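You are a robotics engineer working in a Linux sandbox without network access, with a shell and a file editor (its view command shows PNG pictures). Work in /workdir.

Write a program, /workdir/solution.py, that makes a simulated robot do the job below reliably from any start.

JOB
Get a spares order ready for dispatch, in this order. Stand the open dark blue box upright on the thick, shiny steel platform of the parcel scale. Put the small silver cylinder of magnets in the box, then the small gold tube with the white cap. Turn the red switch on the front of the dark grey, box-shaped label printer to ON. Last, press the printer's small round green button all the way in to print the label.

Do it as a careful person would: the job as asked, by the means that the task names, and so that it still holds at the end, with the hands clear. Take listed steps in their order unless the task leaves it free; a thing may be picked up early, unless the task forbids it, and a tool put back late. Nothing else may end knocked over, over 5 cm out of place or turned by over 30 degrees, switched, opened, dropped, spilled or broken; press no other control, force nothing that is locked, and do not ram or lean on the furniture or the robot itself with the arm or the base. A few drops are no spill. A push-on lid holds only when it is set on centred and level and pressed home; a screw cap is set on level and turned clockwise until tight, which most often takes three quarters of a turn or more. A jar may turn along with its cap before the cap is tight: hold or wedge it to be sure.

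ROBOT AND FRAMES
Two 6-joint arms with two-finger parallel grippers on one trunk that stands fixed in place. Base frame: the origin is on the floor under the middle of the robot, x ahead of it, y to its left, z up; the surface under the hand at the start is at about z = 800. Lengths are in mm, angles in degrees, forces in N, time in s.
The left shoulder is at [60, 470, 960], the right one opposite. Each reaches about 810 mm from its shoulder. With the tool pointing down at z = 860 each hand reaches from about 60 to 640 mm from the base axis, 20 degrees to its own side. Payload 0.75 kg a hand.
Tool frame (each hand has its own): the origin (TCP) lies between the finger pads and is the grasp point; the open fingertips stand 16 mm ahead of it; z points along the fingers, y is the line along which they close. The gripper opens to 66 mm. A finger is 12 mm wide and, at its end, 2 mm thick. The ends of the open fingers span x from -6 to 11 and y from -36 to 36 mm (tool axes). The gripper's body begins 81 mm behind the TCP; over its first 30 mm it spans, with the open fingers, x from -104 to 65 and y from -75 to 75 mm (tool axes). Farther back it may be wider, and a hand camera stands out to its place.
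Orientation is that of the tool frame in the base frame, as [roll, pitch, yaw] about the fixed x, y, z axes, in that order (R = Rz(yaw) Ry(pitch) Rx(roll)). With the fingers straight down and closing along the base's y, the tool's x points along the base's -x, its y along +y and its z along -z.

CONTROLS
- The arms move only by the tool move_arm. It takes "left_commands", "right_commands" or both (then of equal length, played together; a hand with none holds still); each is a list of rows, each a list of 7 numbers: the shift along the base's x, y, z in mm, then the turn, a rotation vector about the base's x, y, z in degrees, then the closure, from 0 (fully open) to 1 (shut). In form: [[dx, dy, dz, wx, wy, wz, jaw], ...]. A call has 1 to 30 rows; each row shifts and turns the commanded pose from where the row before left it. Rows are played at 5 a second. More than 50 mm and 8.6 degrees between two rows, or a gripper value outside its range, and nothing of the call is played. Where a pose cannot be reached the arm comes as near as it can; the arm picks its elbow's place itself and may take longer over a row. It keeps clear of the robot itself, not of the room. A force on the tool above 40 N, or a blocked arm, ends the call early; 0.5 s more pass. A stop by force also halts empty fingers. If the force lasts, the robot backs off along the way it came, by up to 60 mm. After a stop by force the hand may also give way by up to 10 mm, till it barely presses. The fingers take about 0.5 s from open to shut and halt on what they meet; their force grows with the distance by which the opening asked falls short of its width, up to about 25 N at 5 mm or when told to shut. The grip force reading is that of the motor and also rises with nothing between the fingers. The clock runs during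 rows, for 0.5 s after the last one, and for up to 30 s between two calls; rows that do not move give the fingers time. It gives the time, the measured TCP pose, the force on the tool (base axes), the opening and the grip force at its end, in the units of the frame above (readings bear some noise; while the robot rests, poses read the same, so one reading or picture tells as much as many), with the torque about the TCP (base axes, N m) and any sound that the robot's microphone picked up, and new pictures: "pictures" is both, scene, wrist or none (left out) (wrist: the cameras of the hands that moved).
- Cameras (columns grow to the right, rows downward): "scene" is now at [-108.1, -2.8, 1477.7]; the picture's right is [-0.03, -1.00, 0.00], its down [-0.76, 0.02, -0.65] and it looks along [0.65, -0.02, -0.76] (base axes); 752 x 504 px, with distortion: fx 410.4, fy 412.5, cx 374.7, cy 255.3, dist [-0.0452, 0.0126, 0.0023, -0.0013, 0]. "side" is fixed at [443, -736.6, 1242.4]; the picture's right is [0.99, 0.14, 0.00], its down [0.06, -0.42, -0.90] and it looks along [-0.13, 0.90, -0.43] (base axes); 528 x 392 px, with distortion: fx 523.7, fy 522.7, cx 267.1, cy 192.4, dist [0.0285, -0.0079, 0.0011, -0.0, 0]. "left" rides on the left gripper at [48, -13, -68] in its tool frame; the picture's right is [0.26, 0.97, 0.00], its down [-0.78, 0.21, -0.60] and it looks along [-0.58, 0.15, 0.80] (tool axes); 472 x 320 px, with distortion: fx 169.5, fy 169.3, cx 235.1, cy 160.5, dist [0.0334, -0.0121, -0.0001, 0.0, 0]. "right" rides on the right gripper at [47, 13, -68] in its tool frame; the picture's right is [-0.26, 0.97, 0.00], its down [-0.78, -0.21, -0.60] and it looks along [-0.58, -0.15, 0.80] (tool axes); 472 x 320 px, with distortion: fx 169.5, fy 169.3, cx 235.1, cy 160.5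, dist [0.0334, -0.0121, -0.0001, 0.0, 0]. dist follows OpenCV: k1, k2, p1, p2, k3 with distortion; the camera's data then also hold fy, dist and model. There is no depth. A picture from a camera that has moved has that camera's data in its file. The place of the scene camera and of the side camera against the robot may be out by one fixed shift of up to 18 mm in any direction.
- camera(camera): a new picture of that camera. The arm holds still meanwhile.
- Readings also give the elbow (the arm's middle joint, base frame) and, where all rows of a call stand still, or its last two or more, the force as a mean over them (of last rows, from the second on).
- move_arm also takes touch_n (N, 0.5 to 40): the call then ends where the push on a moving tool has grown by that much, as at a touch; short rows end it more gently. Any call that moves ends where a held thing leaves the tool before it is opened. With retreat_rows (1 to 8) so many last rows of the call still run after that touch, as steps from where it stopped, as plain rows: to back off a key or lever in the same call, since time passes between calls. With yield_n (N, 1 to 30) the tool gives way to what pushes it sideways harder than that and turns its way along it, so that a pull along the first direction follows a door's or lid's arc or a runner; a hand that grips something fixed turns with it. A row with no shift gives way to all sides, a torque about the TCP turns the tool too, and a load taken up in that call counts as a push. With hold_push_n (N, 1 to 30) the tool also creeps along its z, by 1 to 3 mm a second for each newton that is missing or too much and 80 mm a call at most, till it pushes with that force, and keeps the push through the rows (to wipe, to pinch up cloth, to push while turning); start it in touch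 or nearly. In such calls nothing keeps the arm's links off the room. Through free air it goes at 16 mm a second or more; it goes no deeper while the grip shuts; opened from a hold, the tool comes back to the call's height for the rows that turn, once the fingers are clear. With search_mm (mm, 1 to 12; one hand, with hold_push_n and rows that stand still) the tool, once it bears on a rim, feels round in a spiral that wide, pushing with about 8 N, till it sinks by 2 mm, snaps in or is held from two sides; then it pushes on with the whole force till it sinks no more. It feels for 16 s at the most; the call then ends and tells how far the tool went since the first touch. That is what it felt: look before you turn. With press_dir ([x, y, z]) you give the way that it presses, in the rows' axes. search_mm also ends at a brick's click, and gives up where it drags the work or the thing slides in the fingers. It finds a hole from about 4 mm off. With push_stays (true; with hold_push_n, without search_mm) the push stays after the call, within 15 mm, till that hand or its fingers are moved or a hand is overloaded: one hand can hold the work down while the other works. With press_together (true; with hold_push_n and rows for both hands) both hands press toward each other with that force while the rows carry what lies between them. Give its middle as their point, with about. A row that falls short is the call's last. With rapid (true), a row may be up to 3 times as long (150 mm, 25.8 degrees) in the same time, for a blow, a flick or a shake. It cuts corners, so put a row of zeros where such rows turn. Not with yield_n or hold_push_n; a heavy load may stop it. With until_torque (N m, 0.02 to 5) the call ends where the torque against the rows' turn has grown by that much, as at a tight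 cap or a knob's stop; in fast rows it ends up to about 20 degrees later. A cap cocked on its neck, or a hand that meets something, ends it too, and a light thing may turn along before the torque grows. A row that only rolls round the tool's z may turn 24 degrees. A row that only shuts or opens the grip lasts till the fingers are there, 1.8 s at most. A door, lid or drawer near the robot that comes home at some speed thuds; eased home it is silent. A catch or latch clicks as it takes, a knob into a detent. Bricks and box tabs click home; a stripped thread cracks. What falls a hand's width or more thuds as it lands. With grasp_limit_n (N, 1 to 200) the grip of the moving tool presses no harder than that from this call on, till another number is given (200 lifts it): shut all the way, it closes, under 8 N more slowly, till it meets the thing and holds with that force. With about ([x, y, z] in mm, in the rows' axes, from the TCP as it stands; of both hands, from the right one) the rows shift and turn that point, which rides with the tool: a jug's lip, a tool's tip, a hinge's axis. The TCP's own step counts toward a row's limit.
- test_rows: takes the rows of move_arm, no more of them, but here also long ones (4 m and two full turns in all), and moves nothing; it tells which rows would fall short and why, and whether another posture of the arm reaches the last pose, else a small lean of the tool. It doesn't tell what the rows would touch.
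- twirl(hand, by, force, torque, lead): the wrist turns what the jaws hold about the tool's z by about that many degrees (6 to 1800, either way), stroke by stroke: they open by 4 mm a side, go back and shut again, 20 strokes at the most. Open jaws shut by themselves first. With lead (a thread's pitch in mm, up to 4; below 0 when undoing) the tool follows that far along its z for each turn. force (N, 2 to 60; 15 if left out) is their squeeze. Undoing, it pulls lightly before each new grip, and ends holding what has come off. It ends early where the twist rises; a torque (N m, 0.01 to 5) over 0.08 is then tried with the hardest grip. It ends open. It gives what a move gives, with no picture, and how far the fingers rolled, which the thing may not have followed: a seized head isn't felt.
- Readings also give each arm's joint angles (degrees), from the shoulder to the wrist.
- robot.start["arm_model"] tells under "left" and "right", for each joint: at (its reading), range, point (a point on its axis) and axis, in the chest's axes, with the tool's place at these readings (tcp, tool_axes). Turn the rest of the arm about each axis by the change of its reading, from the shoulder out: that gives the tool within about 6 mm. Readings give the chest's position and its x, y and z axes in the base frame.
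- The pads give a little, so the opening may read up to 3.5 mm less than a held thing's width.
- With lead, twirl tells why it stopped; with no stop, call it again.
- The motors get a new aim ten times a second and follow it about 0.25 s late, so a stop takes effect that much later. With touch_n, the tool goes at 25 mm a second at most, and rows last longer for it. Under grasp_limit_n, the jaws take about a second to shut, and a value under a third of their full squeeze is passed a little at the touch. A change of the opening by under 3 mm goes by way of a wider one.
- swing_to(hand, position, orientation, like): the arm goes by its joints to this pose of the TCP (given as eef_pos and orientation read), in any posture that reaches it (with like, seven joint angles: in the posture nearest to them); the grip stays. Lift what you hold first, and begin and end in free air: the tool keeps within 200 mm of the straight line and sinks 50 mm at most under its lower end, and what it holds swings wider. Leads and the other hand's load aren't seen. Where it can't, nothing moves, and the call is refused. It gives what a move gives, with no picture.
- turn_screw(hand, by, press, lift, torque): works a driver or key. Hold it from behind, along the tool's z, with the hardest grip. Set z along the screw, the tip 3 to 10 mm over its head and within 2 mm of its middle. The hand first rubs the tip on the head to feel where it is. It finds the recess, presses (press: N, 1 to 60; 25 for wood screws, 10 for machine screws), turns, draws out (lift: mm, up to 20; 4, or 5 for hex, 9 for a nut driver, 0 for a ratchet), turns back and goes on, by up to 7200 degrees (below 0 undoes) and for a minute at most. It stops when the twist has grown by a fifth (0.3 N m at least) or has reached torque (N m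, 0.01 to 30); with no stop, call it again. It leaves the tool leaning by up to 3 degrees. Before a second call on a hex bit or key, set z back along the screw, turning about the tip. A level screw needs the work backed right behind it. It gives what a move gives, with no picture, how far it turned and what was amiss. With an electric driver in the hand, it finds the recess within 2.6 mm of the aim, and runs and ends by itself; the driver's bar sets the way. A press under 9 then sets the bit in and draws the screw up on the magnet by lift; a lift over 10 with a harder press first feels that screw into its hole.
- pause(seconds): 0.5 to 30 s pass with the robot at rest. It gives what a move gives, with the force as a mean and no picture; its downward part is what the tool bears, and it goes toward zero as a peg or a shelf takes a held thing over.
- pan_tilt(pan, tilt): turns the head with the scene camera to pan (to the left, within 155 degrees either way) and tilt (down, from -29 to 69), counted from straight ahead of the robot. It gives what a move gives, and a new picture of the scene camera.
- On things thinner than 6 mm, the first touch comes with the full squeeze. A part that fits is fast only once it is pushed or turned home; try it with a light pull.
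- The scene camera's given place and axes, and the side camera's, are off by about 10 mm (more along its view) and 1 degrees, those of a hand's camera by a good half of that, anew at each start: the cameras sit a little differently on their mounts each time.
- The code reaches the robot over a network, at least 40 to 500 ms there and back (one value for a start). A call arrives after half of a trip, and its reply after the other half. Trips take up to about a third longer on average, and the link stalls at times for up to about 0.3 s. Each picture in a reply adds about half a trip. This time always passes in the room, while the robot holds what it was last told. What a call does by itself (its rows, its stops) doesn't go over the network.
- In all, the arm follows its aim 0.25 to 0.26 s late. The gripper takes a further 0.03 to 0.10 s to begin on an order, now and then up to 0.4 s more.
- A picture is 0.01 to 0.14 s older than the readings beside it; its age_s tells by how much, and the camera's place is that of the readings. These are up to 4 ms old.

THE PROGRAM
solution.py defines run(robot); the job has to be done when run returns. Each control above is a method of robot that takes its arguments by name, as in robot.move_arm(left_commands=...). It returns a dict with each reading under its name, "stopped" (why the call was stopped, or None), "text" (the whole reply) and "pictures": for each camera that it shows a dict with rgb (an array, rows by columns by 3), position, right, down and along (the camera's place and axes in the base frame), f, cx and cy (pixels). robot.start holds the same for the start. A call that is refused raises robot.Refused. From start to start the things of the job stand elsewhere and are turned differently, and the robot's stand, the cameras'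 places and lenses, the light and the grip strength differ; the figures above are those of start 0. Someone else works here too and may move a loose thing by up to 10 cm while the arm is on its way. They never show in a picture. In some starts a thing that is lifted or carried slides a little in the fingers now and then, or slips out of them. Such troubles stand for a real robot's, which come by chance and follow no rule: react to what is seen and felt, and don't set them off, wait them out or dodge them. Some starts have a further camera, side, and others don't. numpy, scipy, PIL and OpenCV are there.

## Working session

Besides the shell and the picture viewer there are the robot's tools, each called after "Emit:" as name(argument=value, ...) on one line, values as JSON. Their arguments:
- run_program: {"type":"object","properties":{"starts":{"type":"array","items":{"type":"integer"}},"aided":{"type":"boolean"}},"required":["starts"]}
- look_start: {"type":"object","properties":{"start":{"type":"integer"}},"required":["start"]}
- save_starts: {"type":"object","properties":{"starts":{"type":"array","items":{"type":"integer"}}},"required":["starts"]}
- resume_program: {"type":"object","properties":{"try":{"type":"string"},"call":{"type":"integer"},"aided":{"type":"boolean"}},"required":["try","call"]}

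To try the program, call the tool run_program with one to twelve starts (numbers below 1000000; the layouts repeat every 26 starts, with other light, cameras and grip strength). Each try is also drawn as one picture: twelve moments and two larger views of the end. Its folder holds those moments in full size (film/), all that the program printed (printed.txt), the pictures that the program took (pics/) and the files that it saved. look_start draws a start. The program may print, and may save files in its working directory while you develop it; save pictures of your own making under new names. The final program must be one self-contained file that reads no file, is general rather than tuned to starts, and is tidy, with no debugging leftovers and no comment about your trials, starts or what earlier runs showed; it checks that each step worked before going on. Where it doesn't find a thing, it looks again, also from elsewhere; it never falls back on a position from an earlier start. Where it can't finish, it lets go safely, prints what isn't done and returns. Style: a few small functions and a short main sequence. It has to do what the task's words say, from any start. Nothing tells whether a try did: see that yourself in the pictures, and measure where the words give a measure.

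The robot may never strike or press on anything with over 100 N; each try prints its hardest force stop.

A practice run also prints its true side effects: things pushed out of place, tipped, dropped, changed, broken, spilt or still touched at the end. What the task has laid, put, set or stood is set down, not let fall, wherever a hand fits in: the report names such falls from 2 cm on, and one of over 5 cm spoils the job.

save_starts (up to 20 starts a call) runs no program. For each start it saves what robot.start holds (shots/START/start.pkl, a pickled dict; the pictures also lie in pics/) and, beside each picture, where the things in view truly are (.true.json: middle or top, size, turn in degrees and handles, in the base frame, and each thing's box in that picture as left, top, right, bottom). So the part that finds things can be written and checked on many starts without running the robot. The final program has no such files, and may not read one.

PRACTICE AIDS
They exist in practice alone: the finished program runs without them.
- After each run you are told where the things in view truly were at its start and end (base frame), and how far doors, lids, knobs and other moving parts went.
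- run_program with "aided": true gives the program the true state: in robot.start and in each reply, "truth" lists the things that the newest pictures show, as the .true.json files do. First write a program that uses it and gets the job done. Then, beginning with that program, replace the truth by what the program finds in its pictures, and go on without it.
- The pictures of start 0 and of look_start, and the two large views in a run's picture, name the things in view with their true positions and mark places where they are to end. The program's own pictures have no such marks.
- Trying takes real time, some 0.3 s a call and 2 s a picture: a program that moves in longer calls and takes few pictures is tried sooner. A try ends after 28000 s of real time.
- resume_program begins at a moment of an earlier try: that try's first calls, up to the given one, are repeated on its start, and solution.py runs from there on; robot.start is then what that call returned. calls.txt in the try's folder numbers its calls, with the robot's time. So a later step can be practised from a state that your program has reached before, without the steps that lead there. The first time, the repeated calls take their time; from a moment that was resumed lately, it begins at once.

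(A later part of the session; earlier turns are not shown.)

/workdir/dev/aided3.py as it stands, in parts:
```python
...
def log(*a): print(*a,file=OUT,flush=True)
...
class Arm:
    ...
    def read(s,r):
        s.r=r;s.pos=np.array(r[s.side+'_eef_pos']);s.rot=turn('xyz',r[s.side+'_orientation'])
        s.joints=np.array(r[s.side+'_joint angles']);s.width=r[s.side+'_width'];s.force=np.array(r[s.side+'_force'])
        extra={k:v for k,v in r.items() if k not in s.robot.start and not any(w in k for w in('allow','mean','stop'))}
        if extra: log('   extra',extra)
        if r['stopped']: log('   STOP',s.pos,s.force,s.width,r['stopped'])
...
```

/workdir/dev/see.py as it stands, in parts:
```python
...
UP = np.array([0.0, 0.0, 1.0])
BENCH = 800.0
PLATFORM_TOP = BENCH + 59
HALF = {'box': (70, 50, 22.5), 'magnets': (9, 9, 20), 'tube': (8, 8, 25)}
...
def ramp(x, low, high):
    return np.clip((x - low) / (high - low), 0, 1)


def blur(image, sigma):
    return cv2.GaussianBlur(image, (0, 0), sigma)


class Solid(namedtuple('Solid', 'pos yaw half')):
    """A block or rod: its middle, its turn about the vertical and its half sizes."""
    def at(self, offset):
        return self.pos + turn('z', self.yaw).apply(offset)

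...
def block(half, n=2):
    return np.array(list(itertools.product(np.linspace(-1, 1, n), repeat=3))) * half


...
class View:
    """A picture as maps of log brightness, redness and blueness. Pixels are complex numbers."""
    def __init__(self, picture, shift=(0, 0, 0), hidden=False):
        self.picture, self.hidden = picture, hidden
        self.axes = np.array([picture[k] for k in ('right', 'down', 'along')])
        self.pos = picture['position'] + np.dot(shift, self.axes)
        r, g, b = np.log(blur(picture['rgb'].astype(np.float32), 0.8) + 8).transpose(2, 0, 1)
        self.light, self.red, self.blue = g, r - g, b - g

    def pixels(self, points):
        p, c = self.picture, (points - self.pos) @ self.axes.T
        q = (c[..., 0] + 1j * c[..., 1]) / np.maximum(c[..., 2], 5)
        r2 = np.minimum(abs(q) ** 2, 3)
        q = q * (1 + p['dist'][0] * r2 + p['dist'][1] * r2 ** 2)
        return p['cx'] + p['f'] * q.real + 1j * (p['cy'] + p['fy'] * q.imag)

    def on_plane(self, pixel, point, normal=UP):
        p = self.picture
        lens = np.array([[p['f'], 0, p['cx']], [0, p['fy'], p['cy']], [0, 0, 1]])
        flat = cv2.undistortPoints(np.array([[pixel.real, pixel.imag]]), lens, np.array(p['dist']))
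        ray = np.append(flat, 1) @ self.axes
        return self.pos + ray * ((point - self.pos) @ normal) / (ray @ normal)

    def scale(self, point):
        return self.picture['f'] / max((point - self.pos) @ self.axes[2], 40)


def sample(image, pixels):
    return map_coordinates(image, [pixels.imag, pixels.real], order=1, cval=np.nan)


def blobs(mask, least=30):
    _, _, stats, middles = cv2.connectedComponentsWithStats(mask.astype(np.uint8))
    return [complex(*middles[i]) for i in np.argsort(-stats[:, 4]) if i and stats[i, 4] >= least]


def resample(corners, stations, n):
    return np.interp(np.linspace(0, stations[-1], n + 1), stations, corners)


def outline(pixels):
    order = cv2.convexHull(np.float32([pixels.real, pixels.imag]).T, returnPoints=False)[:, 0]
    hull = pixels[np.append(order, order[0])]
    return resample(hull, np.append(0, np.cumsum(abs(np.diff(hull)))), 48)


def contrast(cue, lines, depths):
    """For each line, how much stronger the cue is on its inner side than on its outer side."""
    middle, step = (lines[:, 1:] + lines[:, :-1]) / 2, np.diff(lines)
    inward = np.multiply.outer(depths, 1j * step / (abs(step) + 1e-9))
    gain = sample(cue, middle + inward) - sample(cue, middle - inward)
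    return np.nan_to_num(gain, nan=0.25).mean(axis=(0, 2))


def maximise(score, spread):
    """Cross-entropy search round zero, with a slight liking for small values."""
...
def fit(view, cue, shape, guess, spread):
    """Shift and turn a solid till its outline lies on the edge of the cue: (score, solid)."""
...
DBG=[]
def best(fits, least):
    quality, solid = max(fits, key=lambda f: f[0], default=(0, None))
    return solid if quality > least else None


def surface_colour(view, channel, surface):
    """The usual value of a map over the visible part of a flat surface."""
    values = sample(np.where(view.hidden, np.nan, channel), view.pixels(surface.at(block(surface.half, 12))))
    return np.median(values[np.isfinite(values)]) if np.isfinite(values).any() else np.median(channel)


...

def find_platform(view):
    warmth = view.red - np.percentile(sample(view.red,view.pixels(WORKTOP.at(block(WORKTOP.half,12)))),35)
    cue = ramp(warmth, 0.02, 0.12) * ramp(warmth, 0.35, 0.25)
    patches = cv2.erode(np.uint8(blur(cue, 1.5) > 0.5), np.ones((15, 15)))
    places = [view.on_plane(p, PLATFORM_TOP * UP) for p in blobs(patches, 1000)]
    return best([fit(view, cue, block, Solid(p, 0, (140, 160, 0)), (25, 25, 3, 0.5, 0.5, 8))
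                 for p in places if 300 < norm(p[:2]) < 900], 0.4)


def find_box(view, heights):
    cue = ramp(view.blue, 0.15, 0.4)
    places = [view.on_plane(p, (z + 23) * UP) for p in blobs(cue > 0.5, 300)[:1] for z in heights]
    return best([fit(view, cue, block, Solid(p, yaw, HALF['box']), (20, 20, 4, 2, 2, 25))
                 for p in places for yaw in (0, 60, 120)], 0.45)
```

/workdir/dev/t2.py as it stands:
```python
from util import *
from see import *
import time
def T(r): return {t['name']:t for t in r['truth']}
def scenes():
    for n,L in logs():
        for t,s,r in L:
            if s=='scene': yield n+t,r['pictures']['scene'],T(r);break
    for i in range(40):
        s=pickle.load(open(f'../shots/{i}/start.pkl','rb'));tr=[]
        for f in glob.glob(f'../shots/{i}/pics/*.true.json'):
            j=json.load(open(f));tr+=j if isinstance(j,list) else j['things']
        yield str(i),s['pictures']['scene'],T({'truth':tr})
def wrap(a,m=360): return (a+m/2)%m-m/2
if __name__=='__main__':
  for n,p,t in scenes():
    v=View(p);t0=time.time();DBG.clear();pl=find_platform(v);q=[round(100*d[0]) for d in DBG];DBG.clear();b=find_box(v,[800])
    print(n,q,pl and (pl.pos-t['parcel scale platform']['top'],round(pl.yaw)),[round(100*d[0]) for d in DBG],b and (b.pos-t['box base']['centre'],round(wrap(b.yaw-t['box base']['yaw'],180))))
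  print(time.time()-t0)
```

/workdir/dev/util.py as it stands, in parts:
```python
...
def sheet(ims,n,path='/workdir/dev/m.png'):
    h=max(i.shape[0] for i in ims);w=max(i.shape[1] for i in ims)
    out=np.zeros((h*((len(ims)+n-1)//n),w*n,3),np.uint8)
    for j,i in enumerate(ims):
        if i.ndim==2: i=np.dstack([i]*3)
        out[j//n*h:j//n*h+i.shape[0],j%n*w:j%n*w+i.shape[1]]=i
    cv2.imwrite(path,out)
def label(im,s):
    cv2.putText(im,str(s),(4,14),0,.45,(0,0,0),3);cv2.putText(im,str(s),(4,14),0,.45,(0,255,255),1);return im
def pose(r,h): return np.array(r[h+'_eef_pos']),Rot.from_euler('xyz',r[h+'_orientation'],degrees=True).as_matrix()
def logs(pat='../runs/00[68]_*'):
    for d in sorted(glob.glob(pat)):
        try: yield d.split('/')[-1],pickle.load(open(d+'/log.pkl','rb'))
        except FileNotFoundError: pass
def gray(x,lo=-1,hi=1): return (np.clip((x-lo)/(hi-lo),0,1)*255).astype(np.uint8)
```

View /workdir/dev/m.png

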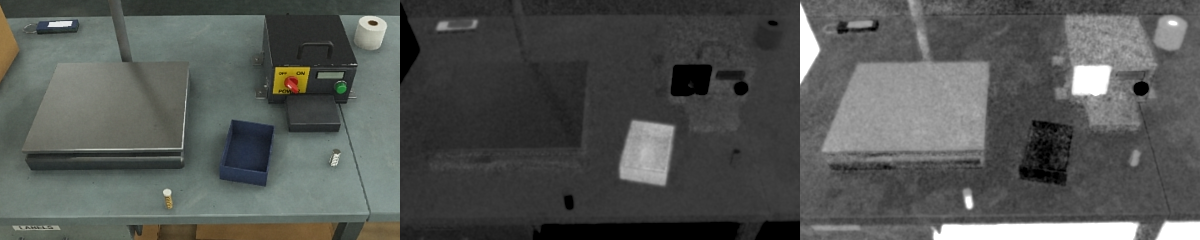

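```bash
cd /workdir/dev; python - <<'E'
s=open('see.py').read()
s=s.replace('''        self.light, self.red, self.blue = g, r - g, b - g
''','''        self.light, self.blue = np.exp(g), b - g
        self.red = r - g - np.percentile((r - g)[g >= np.percentile(g, 60)], 20)
''')
s=s[:s.index('def surface_colour')]+'''
def find_platform(view):
    cue = ramp(view.red, 0.02, 0.075) * ramp(view.red, 0.25, 0.18) * ramp(view.light, 70, 90)
    patches = cv2.erode(np.uint8(blur(cue, 1.5) > 0.5), np.ones((15, 15)))
    places = [view.on_plane(p, PLATFORM_TOP * UP) for p in blobs(patches, 1000)]
    return best([fit(view, cue, block, Solid(p, 0, (140, 160, 0)), (25, 25, 3, 0.5, 0.5, 8))
                 for p in places if 300 < norm(p[:2]) < 900], 0.4)


def find_box(view, heights):
    cue = ramp(view.blue, 0.03, 0.17)
    places = [view.on_plane(p, (z + 23) * UP) for p in blobs(cue > 0.7, 300)[:2] for z in heights]
    return best([fit(view, cue, block, Solid(p, yaw, HALF['box']), (20, 20, 4, 2, 2, 25))
                 for p in places if norm(p[:2]) < 900 for yaw in (0, 60, 120)], 0.45)
'''
open('see.py','w').write(s)
E
python t2.py | sed 's/array//g; s/  */ /g'
```

```text
006_start2box [81, 22, 24] (([-24.1, -14.6, 7.5]), 1) [83, 87, 86] (([ 3.5, -0.2, -10.1]), 0)
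008_start1box [66, 26, 20] (([ 3.1, -1.7, 3. ]), 0) [94, 94, 89] (([ 17.9, -15.6, -2.9]), -1)
008_start11box [70, 22, 26] (([-18.7, -17.5, 7.5]), 0) [91, 96, 96] (([ -3.6, -15.6, -2.7]), -1)
008_start12box [84, 23, 16] (([-41. , -2.1, 4.8]), 1) [90, 87, 89] (([-14.7, 10.7, -7.5]), 1)
008_start19box [75, 25] (([-43.4, -3.4, 6.6]), 0) [88, 87, 82] (([-24.7, 13.4, -8.8]), -2)
008_start20box [68, 25, 20, 21] (([-24.1, 5.6, 6.5]), 1) [90, 95, 95] (([-3.1, 7.9, -0.7]), 0)
008_start22box [88, 20] (([-37.9, 1.5, 0.9]), 1) [82, 42, 82] (([-17.6, 15.1, -8.7]), 4)
008_start4box [80, 24, 30] (([-41.1, 6.7, 5.6]), 0) [77, 88, 88] (([-13.1, 9.8, -10.4]), 0)
008_start5box [72, 26, 21, 21] (([-23.7, -13.5, 6.3]), 1) [96, 93, 97] (([-10.6, -13.3, 1. ]), -1)
0 [59, 32] (([-20.7, 3.3, -0.2]), -1) [94, 92, 95] (([-5.5, -7.7, -5.8]), 0)
1 [18, 37, 48, 21, 18] (([ 2. , -9.1, 1.7]), -1) [93, 93, 88] (([ 19.9, -14.1, -3.4]), -2)
2 [70, 33, 20, 23] (([-25. , -12.1, 3.4]), 1) [80, 86, 86] (([ 2.4, 1.4, -10.4]), 0)
3 [33, 52, 17, 21] (([-33.2, -8.4, 0.9]), 0) [96, 93, 95] (([-19.1, 2.4, -2.9]), 1)
4 [37, 59, 19] (([-43.1, -3.9, 2.2]), 0) [82, 87, 88] (([-12.1, 6.5, -11.3]), 1)
5 [71, 23] (([-22.9, -24.3, 3.8]), 0) [96, 92, 96] (([-11.8, -13.5, 1.2]), -1)
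6 [28, 61] (([-27.3, 9.8, 3.6]), 1) [84, 82, 82] (([-6.1, 15.6, -9. ]), 0)
7 [42, 33] (([ -29.8, -907. , 1.8]), -1) [87, 92, 92] (([-2.8, 6.8, -6.6]), -2)
8 [34, 64, 18, 23, 25, 21] (([-16. , -12.9, 6.9]), 0) [86, 82, 86] (([ 6.5, 2.6, -9.6]), 1)
9 [45, 57, 23] (([-26.9, -9.5, 0.5]), -1) [97, 96, 92] (([-15.4, 3. , 0.2]), 0)
10 [43, 26, 56] (([-14.3, -17.1, 4. ]), 1) [89, 93, 93] (([10.3, -5.7, -6.4]), -1)
11 [35, 20, 27, 53] (([-10.8, -31.2, -2.1]), -1) [92, 96, 96] (([ -1.7, -17.6, -1.8]), -2)
12 [50, 33] (([-40.8, -2.3, 0.9]), 1) [89, 86, 88] (([-14.3, 11.4, -8.3]), 1)
13 [20, 48, 36, 16, 21, 23] (([-36.8, -1.2, -0.2]), -6) [93, 91, 94] (([ 3. , -5.8, -6. ]), 1)
14 [64, 35, 21] (([-12. , 21.1, 1.7]), 0) [88, 93, 93] (([ 6.1, 6.2, -4.7]), -1)
15 [26, 68] (([-10. , -8.1, 6. ]), 0) [96, 96, 91] (([ 8.4, -6.2, -3.3]), -1)
16 [37, 47, 18, 22] (([-34.1, -24.6, 1.5]), 0) [95, 93, 92] (([-23. , -12.5, -4.2]), -1)
17 [21, 45, 26, 69] (([-45.6, -11.7, 4.1]), -2) [86, 84, 84] (([-25.6, 5.7, -8.8]), -2)
18 [38, 24, 29, 19] None [90, 87, 89] (([-5.8, 10.1, -6.9]), 0)
19 [32, 53, 21, 22, 20] (([-50.3, -10.4, 1. ]), 0) [85, 84, 79] (([-29. , 8.9, -11.2]), -2)
20 [22, 33, 55, 20] (([-20.1, -4.6, -0.2]), 1) [90, 95, 95] (([-3.5, 6.4, -1. ]), 0)
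21 [47, 45, 20, 22] (([ -43.1, -895.2, 2.3]), 0) [73, 74, 76] (([-9.5, 15.9, -8.2]), 0)
22 [66, 21, 39, 39] (([-41.4, 2.6, -0.1]), 0) [82, 43, 81] (([-20.7, 15.9, -8.9]), 3)
23 [49] (([-34.8, 14.6, -0.8]), -12) [93, 89, 92] (([ 2.3, 15.5, 5.8]), -1)
24 [32, 45, 26, 21, 19, 20] (([-24.6, 0.5, 3. ]), 1) [89, 89, 85] (([-1.7, 12.4, -8.2]), -1)
25 [67, 19] (([-16.7, -13.4, 3.2]), -1) [89, 91, 89] (([ 0.7, -8.1, -7.6]), -1)
26 [48, 48, 20] (([ -27.1, -920.2, 3.7]), -1) [84, 82, 85] (([ 1. , -6.9, -10.2]), 3)
27 [57, 22] (([-5.4, 8.6, 1.3]), 0) [79, 79, 44] (([10. , -4.1, -4. ]), -1)
28 [70, 29, 18] (([-15.8, -2.9, 5. ]), 1) [85, 91, 90] (([ 8.1, 7.3, -7.7]), 0)
29 [33, 64, 22] (([-37.8, -5.7, 1.3]), 1) [91, 88, 90] (([-15.7, -0.7, -6.2]), 1)
30 [24, 46, 32] (([-22.1, -12.1, -2.2]), -1) [79, 84, 84] (([ -1.8, 7.7, -12. ]), -2)
31 [47, 36, 37] (([-22.9, 6.6, 0.3]), 0) [83, 79, 83] (([-5.7, 21.3, -5.7]), 1)
32 [66, 35, 23] (([-51.4, 7. , 3.1]), 2) [88, 85, 85] (([-25.4, 10.8, -9.3]), 0)
33 [61, 21] (([ -2.5, -13. , 1. ]), 0) [92, 96, 97] (([ 11. , -23.2, -0.4]), -1)
34 [60, 26, 19] (([-33.9, -33.2, 1.8]), 0) [88, 83, 88] (([-14.9, -18.1, -8.4]), 1)
35 [45, 54] (([ 4.1, 5. , -0.6]), 1) [93, 92, 87] (([25.6, 15.3, -5.6]), 0)
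36 [41, 20, 60, 23] (([-37. , -3.2, 0.2]), -1) [82, 86, 86] (([-15.5, 5.7, -10.5]), -2)
37 [32, 50, 21] (([-16.5, -36.6, 1.5]), 0) [91, 96, 96] (([ -2.1, -25.8, -3.7]), -2)
38 [49, 55] (([-23.3, 16. , 2.5]), 1) [93, 90, 91] (([ 3.1, 16.6, -5.8]), 1)
39 [24, 56] (([-20.9, -20. , 0.3]), 1) [90, 87, 91] (([ 4.3, -7.4, -8.2]), 2)
0.3219432830810547
```

```bash
cd /workdir/dev; cat > t4.py <<'E'
from t2 import *
ims=[]
for n,L in logs('../runs/008_start*[29]'):
    for t,s,r in L:
        if t.split()[0] in('magnets','tube') and t.split()[-1] in ('far','near'):
            v=View(r['pictures'][s]);b=T(r)['magnet stack' if t[0]=='m' else 'eyelet refill tube'];p=v.pixels(np.array(b['centre']))
            cue=ramp(v.red,.025,.075)*ramp(v.light,60,90)
            c=lambda im:cv2.getRectSubPix(im,(100,120),(p.real,p.imag))
            ims.append(np.vstack([label(c(v.picture['rgb'][...,::-1].copy()),n[9:]),np.dstack([c(gray(cue,0,1))]*3),np.dstack([c(gray(v.blue,-.6,.2))]*3)]))
sheet(ims,11)
E
python t4.py
```

```text
(no output)
```

View /workdir/dev/m.png

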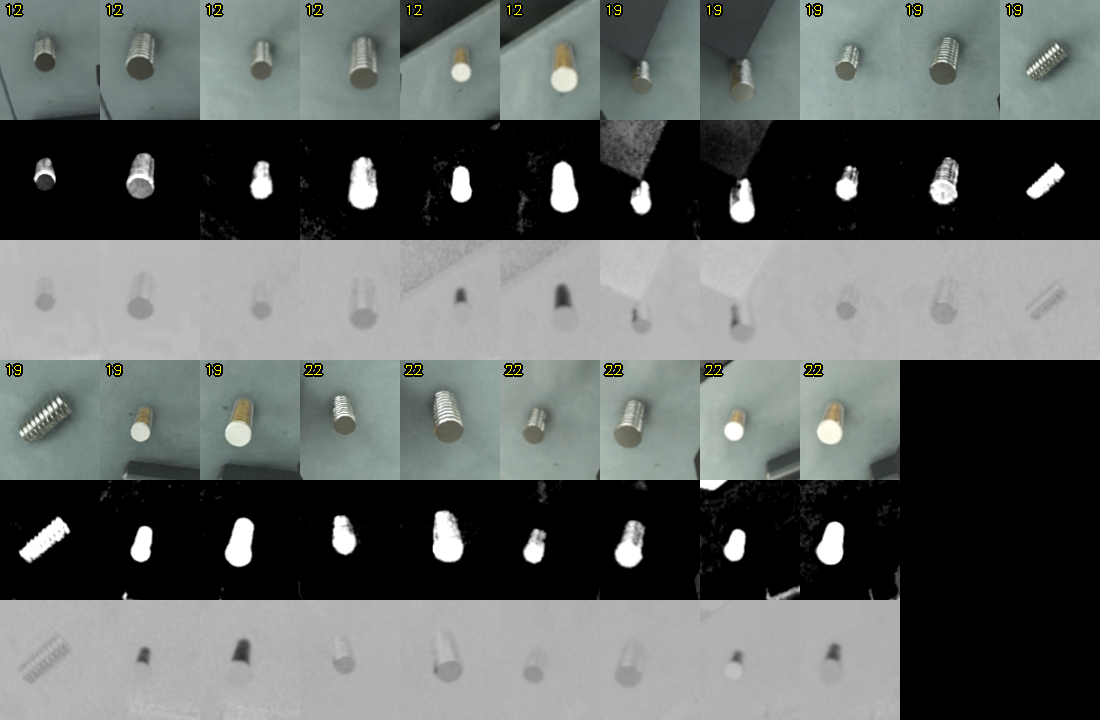

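```bash
cd /workdir/dev; cat > t4.py <<'E'
from t2 import *
ims=[]
def warm(v):
    w=v.red-v.blue;return w-np.median(w[(abs(v.red)<.015)&(v.light>np.median(v.light))])
for n,L in logs('../runs/008_start*[29]'):
    for t,s,r in L:
        if t.split()[0] in('magnets',) and t.split()[-1] in ('far','near'):
            v=View(r['pictures'][s]);b=T(r)['magnet stack' if t[0]=='m' else 'eyelet refill tube'];p=v.pixels(np.array(b['centre']))
            cue=ramp(warm(v),.025,.1)
            c=lambda im:cv2.getRectSubPix(im,(90,110),(p.real,p.imag))
            ims.append(np.vstack([label(c(v.picture['rgb'][...,::-1].copy()),n[9:]),np.dstack([c(gray(cue,0,1))]*3)]))
sheet(ims,14);a=cv2.imread('m.png');ims=[]
for n,p,t in list(scenes())[:9]:
    v=View(p);ims.append(gray(ramp(warm(v),.025,.1),0,1)[130:350,150:570])
sheet(ims,3);cv2.imwrite('m.png',np.vstack([a,cv2.imread('m.png')]))
E
python t4.py
```

```text
(no output)
```

View /workdir/dev/m.png

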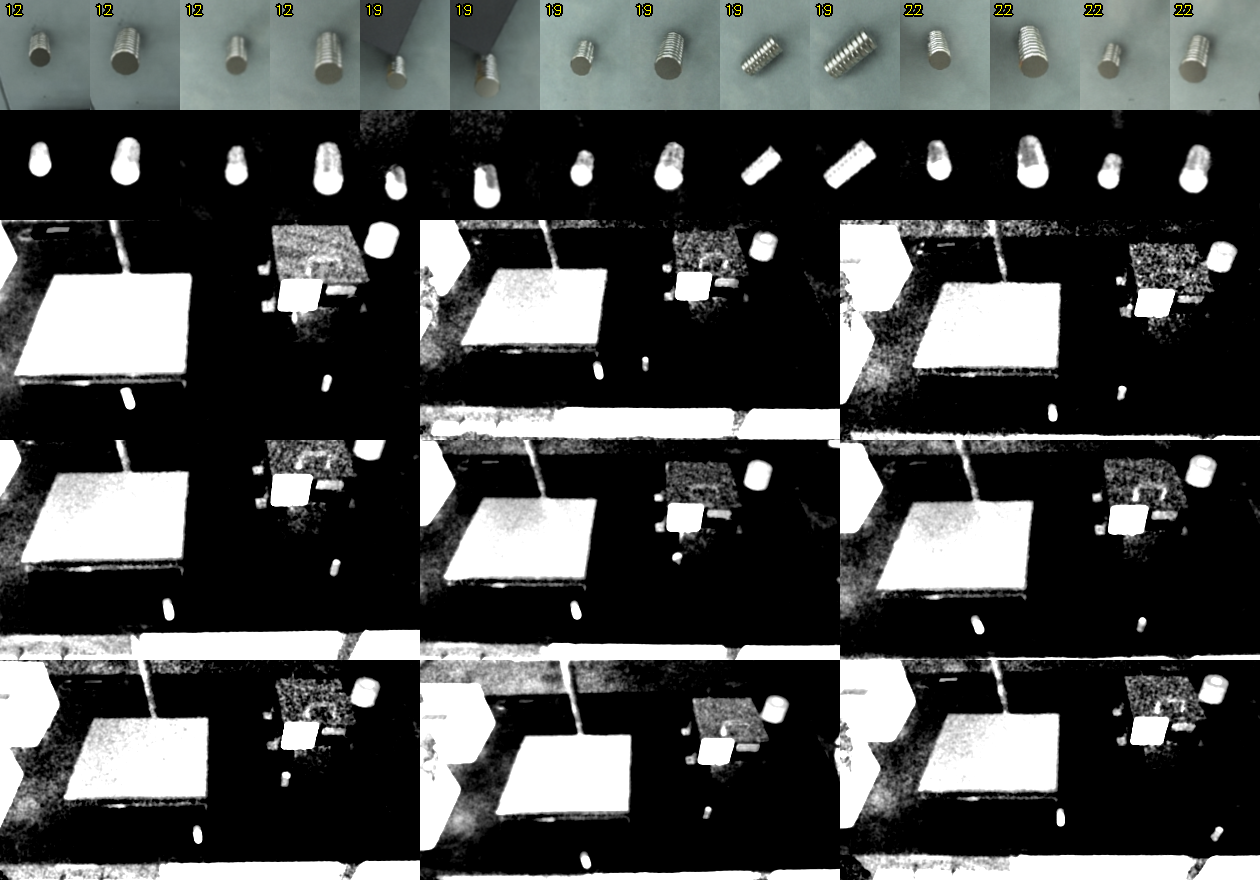

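```bash
cd /workdir/dev; python - <<'E'
s=open('see.py').read()
s=s.replace('''        self.light, self.blue = np.exp(g), b - g
        self.red = r - g - np.percentile((r - g)[g >= np.percentile(g, 60)], 20)
''','''        self.light, self.red, self.blue = np.exp(g), r - g, b - g
        self.warm = r - b - np.percentile((r - b)[(g >= np.median(g)) & (b - g < 0.06)], 25)
''')
s=s[:s.index('def find_platform')]+'''
def find_platform(view):
    cue = ramp(view.warm, 0.03, 0.1) * ramp(view.warm, 0.4, 0.3) * ramp(view.light, 70, 90)
    patches = cv2.erode(np.uint8(blur(cue, 1.5) > 0.6), np.ones((15, 15)))
    places = [view.on_plane(p, PLATFORM_TOP * UP) for p in blobs(patches, 1000)]
    return best([fit(view, cue, block, Solid(p, 0, (140, 160, 0)), (25, 25, 1, 0.5, 0.5, 8))
                 for p in places if 300 < p[0] < 900 and p[1]>-100], 0.4)


def find_box(view, heights):
    cue = ramp(view.blue, 0.03, 0.17)
    places = [view.on_plane(p, (z + 23) * UP) for p in blobs(cue > 0.7, 300)[:2] for z in heights]
    return best([fit(view, cue, block, Solid(p, yaw, HALF['box']), (20, 20, SZ, 2, 2, 25))
                 for p in places if norm(p[:2]) < 900 for yaw in (0, 60, 120)], 0.45)
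SZ=2

def spots(cue, radius):
    """The middles of the patches of about this radius, the clearest first."""
    side = 2 * int(2.2 * radius) + 1
    hat = blur(cv2.morphologyEx(cue, cv2.MORPH_TOPHAT, np.ones((side, side))), radius)
    rows, columns = np.nonzero((hat == maximum_filter(hat, side)) & (hat > 0.12))
    return (columns + 1j * rows)[np.argsort(-hat[rows, columns])]


def gold(view, thing):
    return np.nanpercentile(sample(view.blue, view.pixels(thing.at(0.6*block(thing.half, 5)))), 30)


def find_rod(view, name, near, allowed):
    radius, _, length = HALF[name]
    cue = ramp(view.warm, 0.025, 0.1)
    places = [view.on_plane(p, near) for p in spots(np.where(view.hidden, 0, cue), radius * view.scale(near))]
    fits = []
    for p in [p for p in places if allowed(p)][:4]:
        for yaw, half in (0, HALF[name]), (0, (length, radius, radius)), (90, (length, radius, radius)):
            guess = Solid(view.on_plane(view.pixels(p), (BENCH + half[2]) * UP), yaw, half)
            fits.append(fit(view, cue, rod, guess, (7, 7, 2, 2, 2, 40)))
    return [(q,s,gold(view,s)) for q,s in fits]


def finger_edges(width):
    """The edges of the two fingertips that a hand camera sees, in the tool's frame."""
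    edge = np.array([(-16.5, 3.6, -14), (-5.75, 0, 16), (5.75, 0, 16), (10.2, 14.5, -9)]) + (0, width / 2, 0)
    return np.array([edge, edge[::-1] * (1, -1, 1)])


def darkness(view):
    return ramp(view.light, 130, 50) * ramp(view.blue, 0.17, 0.07)


def camera_shift(view, pos, rot, dark):
    """How far a hand camera sits from its given place, told by where the open fingers show."""
    edges = pos + finger_edges(66) @ rot.as_matrix().T

    def score(shifts):
        corners = view.pixels(edges - (shifts @ view.axes)[:, None, None]).reshape(-1, 4)
        lines = np.array([resample(c, range(4), 24) for c in corners])
        return contrast(dark, lines, (1, 2, 4, 8)).reshape(-1, 2).mean(axis=1)

    return maximise(score, np.array([7, 7, 10]))[1]
'''
open('see.py','w').write(s)
E
cat > t5.py <<'E'
from t2 import *
NM={'magnets':'magnet stack','tube':'eyelet refill tube','box':'box base'}
def calibrated(L):
    st=L[0][2];V={h:View(st['pictures'][h]) for h in('left','right')};dark={h:darkness(V[h]) for h in V};sh={}
    for t,s,r in L:
        if s in V:
            op=r[s+'_width']>65
            if op: dark[s]=np.minimum(dark[s],darkness(View(r['pictures'][s])));q,Q=pose(st,s);sh[s]=camera_shift(V[s],q,Rot.from_matrix(Q),dark[s])
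            yield t,s,r,View(r['pictures'][s],sh[s],(blur(dark[s],2)>.3)&op),sh[s]
if __name__=='__main__':
  ims=[]
  for n,L in logs():
    o=n[4:]
    for t,s,r,v,sh in calibrated(L):
        name=t.split()[0]
        if name in NM and t.split()[-1] in('far','near'):
            tr=T(r)[NM[name]];c=np.array(tr['centre']);Q=pose(r,s)[1];DBG.clear()
            if name=='box': b=find_box(v,[800]);d=max(DBG,key=lambda d:d[0]);e=f'{d[1][3:5]} {wrap(b.yaw-tr["yaw"],180):.0f}';q=d[0]
            else:
                F=sorted(find_rod(v,name,c,lambda p:norm(p-c)<60),key=lambda f:-f[0]);q,b,g=F[0];e=f'g{g:.2f} {"L" if b.half[0]>10 else ""}alt{max(f[0] for f in F if f[1].half!=b.half):.2f}'
            o+=('\n ' +name[0]+s[0] if 'far' in t else ' |')+f' {q:.2f} {(b.pos-c)@Q} {e}'
    print(o)
E
time python t5.py | sed 's/  */ /g'
```

```text
start2
 bl 0.64 [-21.3 -2.5 -0.7] [-0.5 2.7] 1 | 0.50 [-25.8 -3.1 1.4] [-1.5 0.4] 1
 mr 0.93 [-1.2 6.5 0.5] g-0.13 alt0.41 | 0.91 [-1.9 4.8 1.7] g-0.12 alt0.40
 ml 0.91 [-13.9 -14.8 1.6] g-0.14 alt0.46 | 0.86 [-12.5 -13.5 2.2] g-0.12 alt0.42
 tl 0.91 [ 1.4 -13.8 -4.5] g-0.35 alt0.48 | 0.89 [ 3. -11.6 -4.3] g-0.45 alt0.53
start1
 bl 0.69 [-13.2 1.4 3.4] [ 0.7 -3.5] -4 | 0.56 [-12.4 -1. 2.2] [ 0.4 -3.6] -4
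 ml 0.79 [-8.5 -1.4 3.9] g-0.15 alt0.40 | 0.75 [-6.9 -2.4 5.3] g-0.14 alt0.37
 tl 0.72 [-6.5 -3.9 -0.1] g-0.28 alt0.30 | 0.94 [-4.7 -4. 2.2] g-0.42 alt0.49Traceback (most recent call last):
  File "/workdir/dev/t5.py", line 18, in <module>
    if name=='box': b=find_box(v,[800]);d=max(DBG,key=lambda d:d[0]);e=f'{d[1][3:5]} {wrap(b.yaw-tr["yaw"],180):.0f}';q=d[0]
                                                                                           ^^^^^
AttributeError: 'NoneType' object has no attribute 'yaw'

real	0m6.894s
user	0m6.607s
sys	0m0.138s
```

```bash
cd /workdir/dev; sed -i 's/for yaw in (0, 60, 120)\], 0.45)/for yaw in (0, 60, 120)], 0.3)/; s/^SZ=2/SZ=3/' see.py; cat > t6.py <<'E'
from t5 import *
def draw(v,d,k=1):
    im=v.picture['rgb'][...,::-1].copy();im[np.isnan(d[3])]//=2
    o=outline(v.pixels(d[2]));cv2.polylines(im,[np.int32(np.c_[o.real,o.imag].round())],False,(0,0,255));return im
if __name__=='__main__':
  ims=[]
  for n,L in logs():
    for t,s,r,v,sh in calibrated(L[:7]):
        if t in('box far','box near'):
            tr=T(r)['box base'];c=np.array(tr['centre']);Q=pose(r,s)[1];DBG.clear()
            b=find_box(v,[800]);d=max(DBG,key=lambda d:d[0])
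            ims.append(label(draw(v,d)[:260,50:430].copy(),f'{n[9:]} {d[0]:.2f} {(b.pos-c)@Q} {d[1][3:5]} {wrap(b.yaw-tr["yaw"],180):.0f}'))
  sheet(ims,4)
E
python t6.py
```

```text
(no output)
```

View /workdir/dev/m.png

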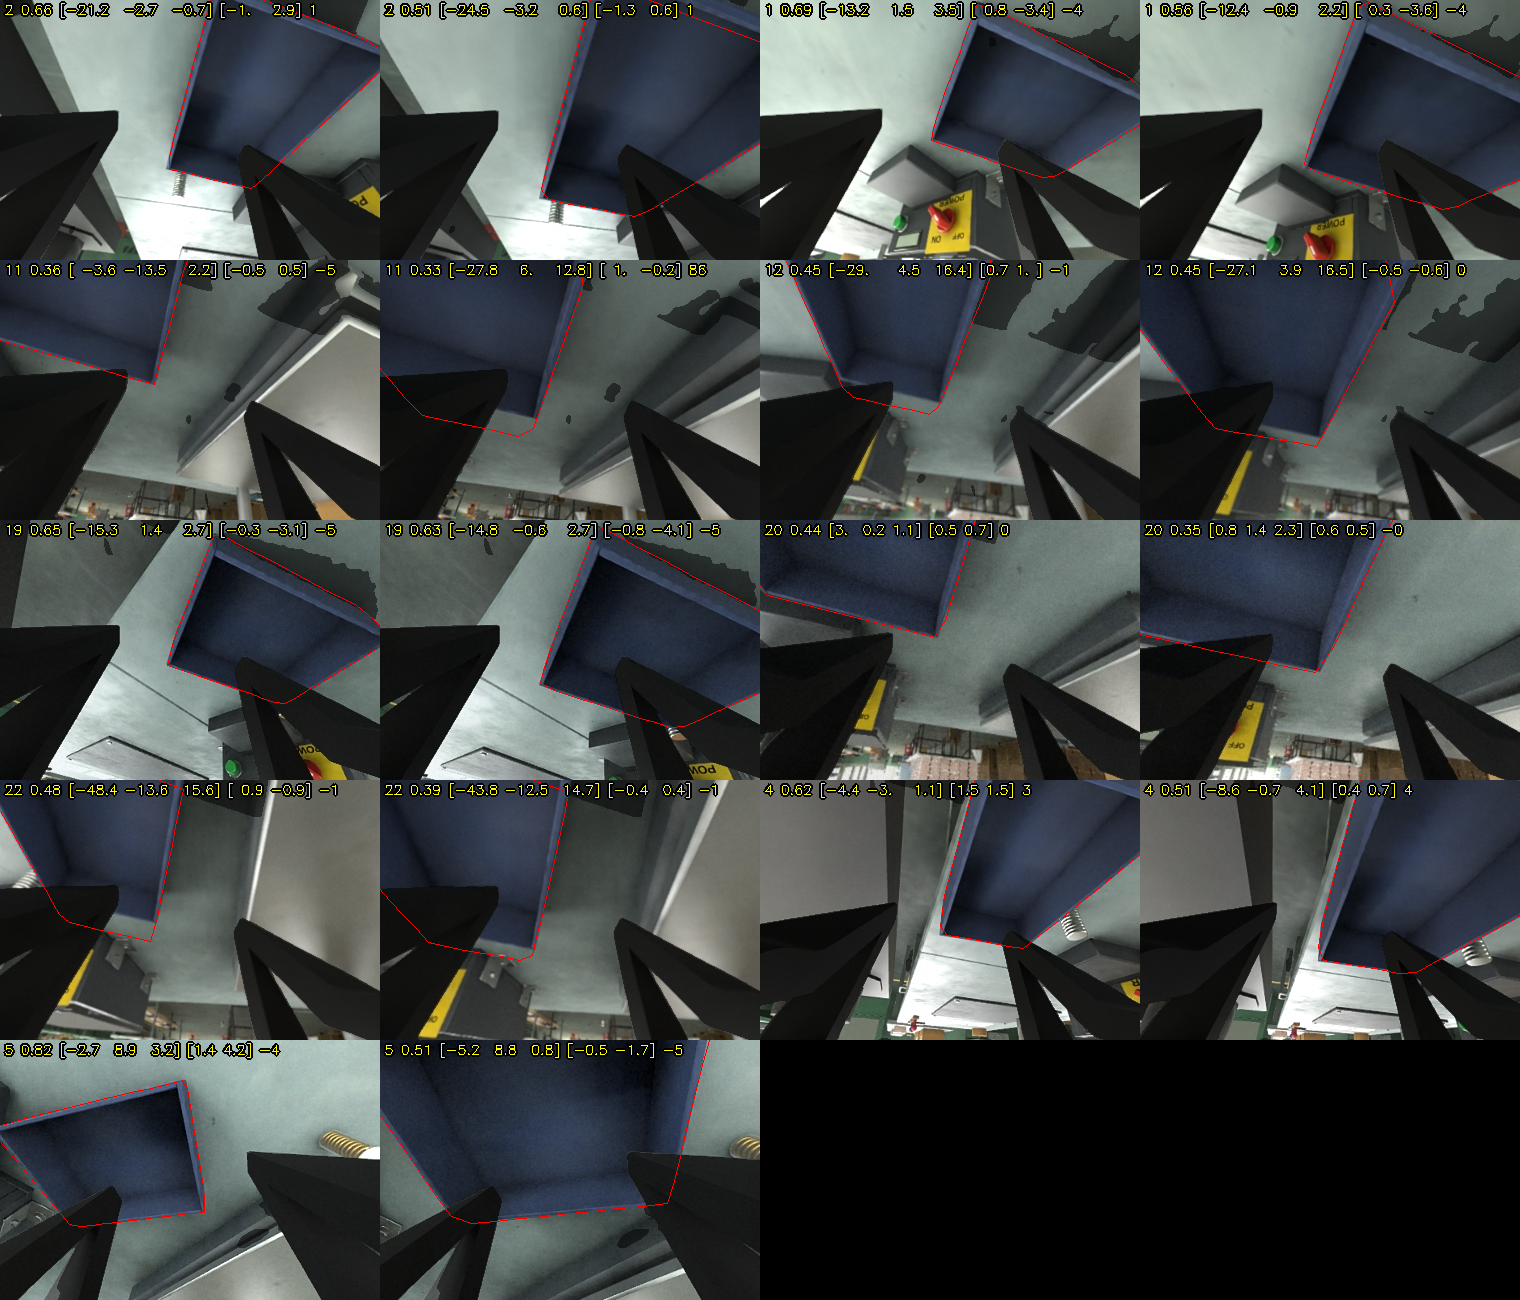

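```bash
cd /workdir/dev; cat > see.py <<'E'
import itertools
from collections import namedtuple

import cv2
import numpy as np
from numpy.linalg import norm
from scipy.ndimage import map_coordinates, maximum_filter
from scipy.spatial.transform import Rotation

UP = np.array([0.0, 0.0, 1.0])
BENCH = 800.0
PLATFORM_TOP = BENCH + 59
HALF = {'box': (70, 50, 22.5), 'magnets': (9, 9, 20), 'tube': (8, 8, 25)}
DBG=[]

def turn(axes, angles):
    return Rotation.from_euler(axes, angles, degrees=True)


class Solid(namedtuple('Solid', 'pos yaw half')):
    """A block or rod: its middle, its turn about the vertical and its half sizes."""

    def at(self, offset):
        return self.pos + turn('z', self.yaw).apply(offset)

    def local(self, points):
        return turn('z', -self.yaw).apply(points - self.pos)


def block(half, n=2):
    return np.array(list(itertools.product(np.linspace(-1, 1, n), repeat=3))) * half


def rod(half):
    ring = [(end, np.cos(a), np.sin(a)) for end in (-1, 1) for a in np.arange(16) * np.pi / 8]
    return np.roll(ring, np.argmax(half), axis=1) * half


def fingers(width):
    """Points on the surface of each finger, in the tool's frame."""
    one = np.array([(x, width / 2 + y, 16 - back) for back in (0, 10, 20, 35, 50, 70)
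                    for x in (-6 - 0.4 * back, 0, 6 + 0.35 * back) for y in (0, 3 + 0.35 * back)])
    return np.array([one, one * (1, -1, 1)])


def ramp(x, low, high):
    return np.clip((x - low) / (high - low), 0, 1)


def blur(image, sigma):
    return cv2.GaussianBlur(image, (0, 0), sigma)


def sample(image, pixels):
    return map_coordinates(image, [pixels[..., 1], pixels[..., 0]], order=1)


def paint(size, pixels):
    """The mask of the convex hull of some pixels."""
    return cv2.fillConvexPoly(np.zeros(size, np.uint8), cv2.convexHull(np.int32(16 * pixels)), 1, shift=4)


class View:
    """A picture as maps of brightness and of log colour ratios, with its camera."""

    def __init__(self, picture, shift=(0, 0, 0), hiding=()):
        self.axes = np.array([picture[k] for k in ('right', 'down', 'along')])
        self.pos = picture['position'] + np.dot(shift, self.axes)
        self.lens = np.array([[picture['f'], 0, picture['cx']], [0, picture['fy'], picture['cy']], [0, 0, 1]])
        self.dist = np.array(picture['dist'], float)
        self.picture=picture
        r, g, b = np.log(blur(picture['rgb'].astype(np.float32), 0.8) + 8).transpose(2, 0, 1)
        self.light, self.red, self.blue = np.exp(g), r - g, b - g
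        self.warm = r - b - np.percentile((r - b)[(g >= np.median(g)) & (b - g < 0.06)], 25)
        self.clear = np.ones_like(g)
        for points in hiding:
            self.clear[cv2.dilate(paint(g.shape, self.pixels(points)), np.ones((5, 5))) > 0] = 0

    def pixels(self, points):
        c = (points - self.pos) @ self.axes.T
        flat = c[..., :2] / np.maximum(c[..., 2:], 5)
        r2 = np.minimum((flat ** 2).sum(axis=-1, keepdims=True), 3)
        return flat * (1 + self.dist[0] * r2 + self.dist[1] * r2 ** 2) @ self.lens[:2, :2] + self.lens[:2, 2]

    def on_plane(self, pixel, point, normal=UP):
        ray = np.append(cv2.undistortPoints(np.float64([pixel]), self.lens, self.dist), 1) @ self.axes
        return self.pos + ray * ((point - self.pos) @ normal) / (ray @ normal)

    def scale(self, point):
        return self.lens[0, 0] / max((point - self.pos) @ self.axes[2], 40)


def blobs(mask, least):
    _, _, stats, middles = cv2.connectedComponentsWithStats(mask.astype(np.uint8))
    return [middles[i] for i in np.argsort(-stats[:, 4]) if i and stats[i, 4] >= least]


def maximise(score, spread):
    """Cross-entropy search round zero, with a slight liking for small values."""
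    rng, mean, cov = np.random.default_rng(0), np.zeros(len(spread)), np.eye(len(spread))
    for _ in range(20):
        x = rng.multivariate_normal(mean, cov, 150)
        top = x[np.argsort(0.002 * (x ** 2).sum(axis=1) - score(x * spread))[:20]]
        cov = 0.4 * cov + 0.6 * (top - mean).T @ (top - mean) / len(top)
        mean = top.mean(axis=0)
    return mean * spread


def fit(view, cue, shape, guess, spread):
    """Shift and turn a solid till its silhouette covers a patch of the cue: (overlap, solid)."""
    reach = view.pixels(guess.pos + block(np.add(max(guess.half), spread[:3])))
    reach = np.clip(reach, 0, cue.shape[::-1])
    corner, zoom = reach.min(axis=0), 160 / (np.ptp(reach, axis=0) + 1)
    cue, clear = (cv2.warpAffine(image, np.c_[np.diag(zoom), -zoom * corner], (160, 160))
                  for image in (cue * view.clear, view.clear))
    gain, points = 2 * cue - clear, shape(guess.half)

    def silhouettes(x):
        axes = turn('xyz', x[:, 3:] + [0, 0, guess.yaw]).as_matrix()
        pixels = view.pixels(guess.pos + x[:, None, :3] + points @ axes.transpose(0, 2, 1))
        return [paint(cue.shape, p) for p in (pixels - corner) * zoom]

    area = silhouettes(np.zeros((1, 6)))[0].sum() + 1.0
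    x = maximise(lambda x: [np.vdot(gain, mask) / area for mask in silhouettes(x)], np.array(spread))
    mask = silhouettes(x[None])[0]
    around = cv2.dilate(mask, np.ones((21, 21))) - mask
    overlap = np.vdot(cue, mask) / (np.vdot(clear, mask) + np.vdot(cue, around) + 0.05 * area)
    DBG.append((overlap,x,guess.pos + x[:3] + turn('xyz', x[3:] + [0, 0, guess.yaw]).apply(points),cue))
    return overlap, Solid(guess.pos + x[:3], guess.yaw + x[5], guess.half)


def best(fits, least):
    overlap, solid = max(fits, key=lambda f: f[0], default=(0, None))
    return solid if overlap > least else None


def find_platform(view):
    cue = ramp(view.warm, 0.03, 0.1) * ramp(view.warm, 0.4, 0.3) * ramp(view.light, 70, 90)
    patches = cv2.erode(np.uint8(blur(cue, 1.5) > 0.6), np.ones((15, 15)))
    places = [view.on_plane(p, PLATFORM_TOP * UP) for p in blobs(patches, 1000)]
    return best([fit(view, cue, block, Solid(p, 0, (140, 160, 0)), (25, 25, 0.5, 0.3, 0.3, 8))
                 for p in places if 300 < p[0] < 900 and p[1]>-100], 0.5)


def find_box(view, heights):
    cue = ramp(view.blue, 0.03, 0.17)
    places = [view.on_plane(p, (z + 23) * UP) for p in blobs(cue > 0.7, 300)[:2] for z in heights]
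    return best([fit(view, cue, block, Solid(p, yaw, HALF['box']), (30, 30, SZ, 2, 2, 30))
                 for p in places if norm(p[:2]) < 900 for yaw in (0, 60, 120)], 0.6)
SZ=3


def gold(view, thing):
    return np.percentile(sample(view.blue, view.pixels(thing.at(0.6*block(thing.half, 5)))), 30)


def find_rod(view, name, near, allowed):
    radius, _, length = HALF[name]
    size = radius * view.scale(near)
    window = np.ones((2 * int(2.2 * size) + 1,) * 2)
    cue = cv2.morphologyEx(ramp(view.warm, 0.025, 0.1) * view.clear, cv2.MORPH_TOPHAT, window)
    spots = blur(cue, size)
    rows, columns = np.nonzero((spots == cv2.dilate(spots, window)) & (spots > 0.12))
    places = [view.on_plane(p, near) for p in np.c_[columns, rows][np.argsort(-spots[rows, columns])]]
    fits = []
    for p in [p for p in places if allowed(p)][:4]:
        for yaw, half in (0, HALF[name]), (0, (length, radius, radius)), (90, (length, radius, radius)):
            guess = Solid(view.on_plane(view.pixels(p), (BENCH + half[2]) * UP), yaw, half)
            fits.append(fit(view, cue, rod, guess, (10, 10, RZ, 1, 1, 45)))
    return [(q,s,gold(view,s)) for q,s in fits]
RZ=1.5

def darkness(view):
    return ramp(view.light, 130, 50) * ramp(view.blue, 0.17, 0.07)


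def camera_shift(view, pos, rot, dark):
    """How far a hand camera sits from its given place, told by where the open fingers show."""
    tip = np.array([(-16.5, 36.6, -14), (-5.75, 33, 16), (5.75, 33, 16), (10.2, 47.5, -9)])
    tips = pos + np.array([tip, tip[::-1] * (1, -1, 1)]) @ rot.as_matrix().T
    points = np.linspace(tips[:, :-1], tips[:, 1:], 10)[1:-1]
    along = np.diff(view.pixels(tips), axis=1)
    inward = along[..., ::-1] * (-1, 1) / norm(along, axis=2, keepdims=True)

    def score(shifts):
        pixels = view.pixels(points - (shifts @ view.axes)[:, None, None, None])
        steps = [sample(dark, pixels + k * inward) - sample(dark, pixels - k * inward) for k in (1, 2, 4, 8)]
        return np.mean(steps, axis=(0, 2, 3, 4))

    return maximise(score, np.array([7, 7, 10]))
E
sed -i "s/yield t,s,r,View(r\['pictures'\]\[s\],sh\[s\],.*/q,Q=pose(r,s);yield t,s,r,View(r['pictures'][s],sh[s],q+fingers(r[s+'_width'])@Q.T),sh[s]/" t5.py
python - <<'E'
s=open('t6.py').read()
s=s.replace("im[np.isnan(d[3])]//=2","im[v.clear==0,1]+=30").replace("o=outline(v.pixels(d[2]));cv2.polylines(im,[np.int32(np.c_[o.real,o.imag].round())],False,(0,0,255))","cv2.polylines(im,[cv2.convexHull(np.int32(v.pixels(d[2]).round()))],True,(0,0,255))")
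open('t6.py','w').write(s)
E
time python t5.py | sed 's/  */ /g'; python t6.py
```

```text
start2
 bl 0.93 [-20.9 -0.8 1.7] [0.1 2.3] 1 | 0.94 [-16.6 -1.6 -1.6] [0.1 1.9] 1
 mr 0.85 [-1.4 6.5 1.4] g-0.13 alt0.56 | 0.86 [-2.3 4.6 2.9] g-0.12 alt0.62
 ml 0.83 [-14.2 -14.6 2.9] g-0.14 alt0.59 | 0.84 [-13.6 -13.5 4.4] g-0.12 alt0.66
 tl 0.88 [ 0.9 -14. -1.7] g-0.36 alt0.63 | 0.83 [ 2. -11.6 -0.8] g-0.45 alt0.66
start1
 bl 0.90 [-13.7 3.3 3.8] [ 0.2 -1.5] -4 | 0.89 [-13.7 0.4 3.2] [ 0.8 -2.5] -5
 ml 0.75 [-8.6 -1.4 4.4] g-0.15 alt0.53 | 0.74 [-7.3 -2.3 5.7] g-0.14 alt0.56
 tl 0.61 [-7.2 -3.8 3.5] g-0.31 alt0.44 | 0.88 [-5.8 -3.7 4.4] g-0.42 alt0.66
start11
 bl 0.94 [ -1.4 -14.3 -1.7] [ 0.5 -0.9] -5 | 0.93 [ 17.5 7.5 -11.5] [-1.4 -0.6] 86
 mr 0.81 [-5.8 -2.5 2.7] g-0.13 alt0.56 | 0.83 [-5.3 -2.4 3.6] g-0.14 alt0.63
 ml 0.79 [-14.7 -6.3 4. ] g-0.13 alt0.58 | 0.82 [-13.1 -7.9 5.2] g-0.12 alt0.63
 tl 0.83 [-14.9 -5.8 1.8] g-0.23 alt0.57 | 0.85 [-13.4 -7.6 3.1] g-0.30 alt0.63
start12
 bl 0.94 [-3.7 4. 6.5] [1.2 0.2] 1 | 0.94 [-2.5 3.3 5.8] [ 1.1 -0.3] 0
 mr 0.83 [ 1.9 -1.1 1.3] g-0.12 alt0.59 | 0.84 [ 0.2 -2. 1.3] g-0.09 alt0.67
 ml 0.75 [0.3 3.6 3.8] g-0.10 alt0.57 | 0.80 [-1.1 3. 5.3] g-0.07 alt0.69
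 tl 0.86 [-0.1 4.6 0.5] g-0.24 alt0.61 | 0.88 [-1. 3.8 2. ] g-0.36 alt0.67
start19
 bl 0.91 [-16.4 3. 4. ] [-0.2 -1.6] -5 | 0.90 [-15.6 1. 3.3] [ 0.8 -2.4] -5
 mr 0.73 [ -8.9 -10.3 1.1] g-0.12 alt0.57 | 0.75 [-10.3 -8.2 2.6] g-0.11 alt0.64
 ml 0.75 [-9. 1.6 4.6] g-0.13 alt0.57 | 0.74 [-8.4 0.1 6.8] g-0.10 alt0.61
 ml 0.74 [-11. -0.7 5.3] g-0.10 Lalt0.58 | 0.76 [-10. -1.4 6.7] g-0.11 Lalt0.52
 tl 0.86 [-10.2 -3.1 4.1] g-0.29 alt0.62 | 0.87 [-8.4 -3.2 5.5] g-0.37 alt0.67
start20
 bl 0.94 [ 3.3 -0.4 1.8] [-0.5 -0.5] -0 | 0.95 [ 8. 0.3 -2.1] [-0.8 0.5] -2
 mr 0.84 [ 4.9 -4.1 0.9] g-0.17 alt0.62 | 0.83 [ 1. -5.3 1.5] g-0.10 alt0.69
 ml 0.73 [-3. -5.8 3.6] g-0.12 alt0.50 | 0.77 [-3. -3.3 4.1] g-0.12 alt0.58
 tl 0.80 [ 0.3 -5.5 0.8] g-0.33 alt0.60 | 0.88 [-0.8 -2.4 1.3] g-0.42 alt0.71
start22
 bl 0.93 [-12.7 -13.2 3.6] [-0.2 -0.9] -0 | 0.93 [-12.5 -12.6 2.7] [ 0. -0.1] -1
 mr 0.72 [ 2.2 -3.2 1.9] g-0.10 alt0.54 | 0.74 [-0. -0.8 3.3] g-0.08 alt0.59
 ml 0.74 [-15.7 -7. 6.7] g-0.12 alt0.58 | 0.74 [-13.9 -7.9 7.4] g-0.09 alt0.64
 tl 0.53 [-13.4 -7.7 2.7] g-0.20 alt0.37 | 0.85 [-10.7 -8.2 3.5] g-0.24 alt0.61
start4
 bl 0.94 [-4.7 -2.2 2.3] [0.5 1.5] 4 | 0.94 [-4.7 0.2 2.5] [0.9 1.1] 4
 mr 0.84 [-0.3 2.6 1.8] g-0.16 alt0.58 | 0.84 [-1.8 1.3 2.6] g-0.15 alt0.65
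 ml 0.82 [-5. -4.5 2.8] g-0.11 alt0.60 | 0.84 [-4.4 -2.8 3.4] g-0.11 alt0.67
 tl 0.83 [-4.8 -5.8 0.7] g-0.27 alt0.61 | 0.85 [-4.1 -4. 2.1] g-0.32 alt0.65
start5
 br 0.91 [-3.6 8.5 4.7] [1.5 2.5] -4 | 0.95 [-5.4 8.9 1.8] [-0.3 -1. ] -6
 bl 0.93 [10.8 -5.3 3.4] [0.4 1.9] -3 | 0.93 [11.3 -3.7 2.3] [-0.4 -2.1] -2
 mr 0.79 [ 0.2 11.7 2.9] g-0.11 alt0.53 | 0.81 [-1.1 6.5 2.9] g-0.12 alt0.61
 ml 0.79 [11.9 8.7 0.5] g-0.14 alt0.57 | 0.78 [9.5 9.3 1.1] g-0.12 alt0.62
 tl 0.61 [-7.4 18. 3.7] g-0.37 alt0.48 | 0.88 [-9.8 16. 3. ] g-0.46 alt0.72
real	0m22.138s
user	0m21.975s
sys	0m0.172s
```

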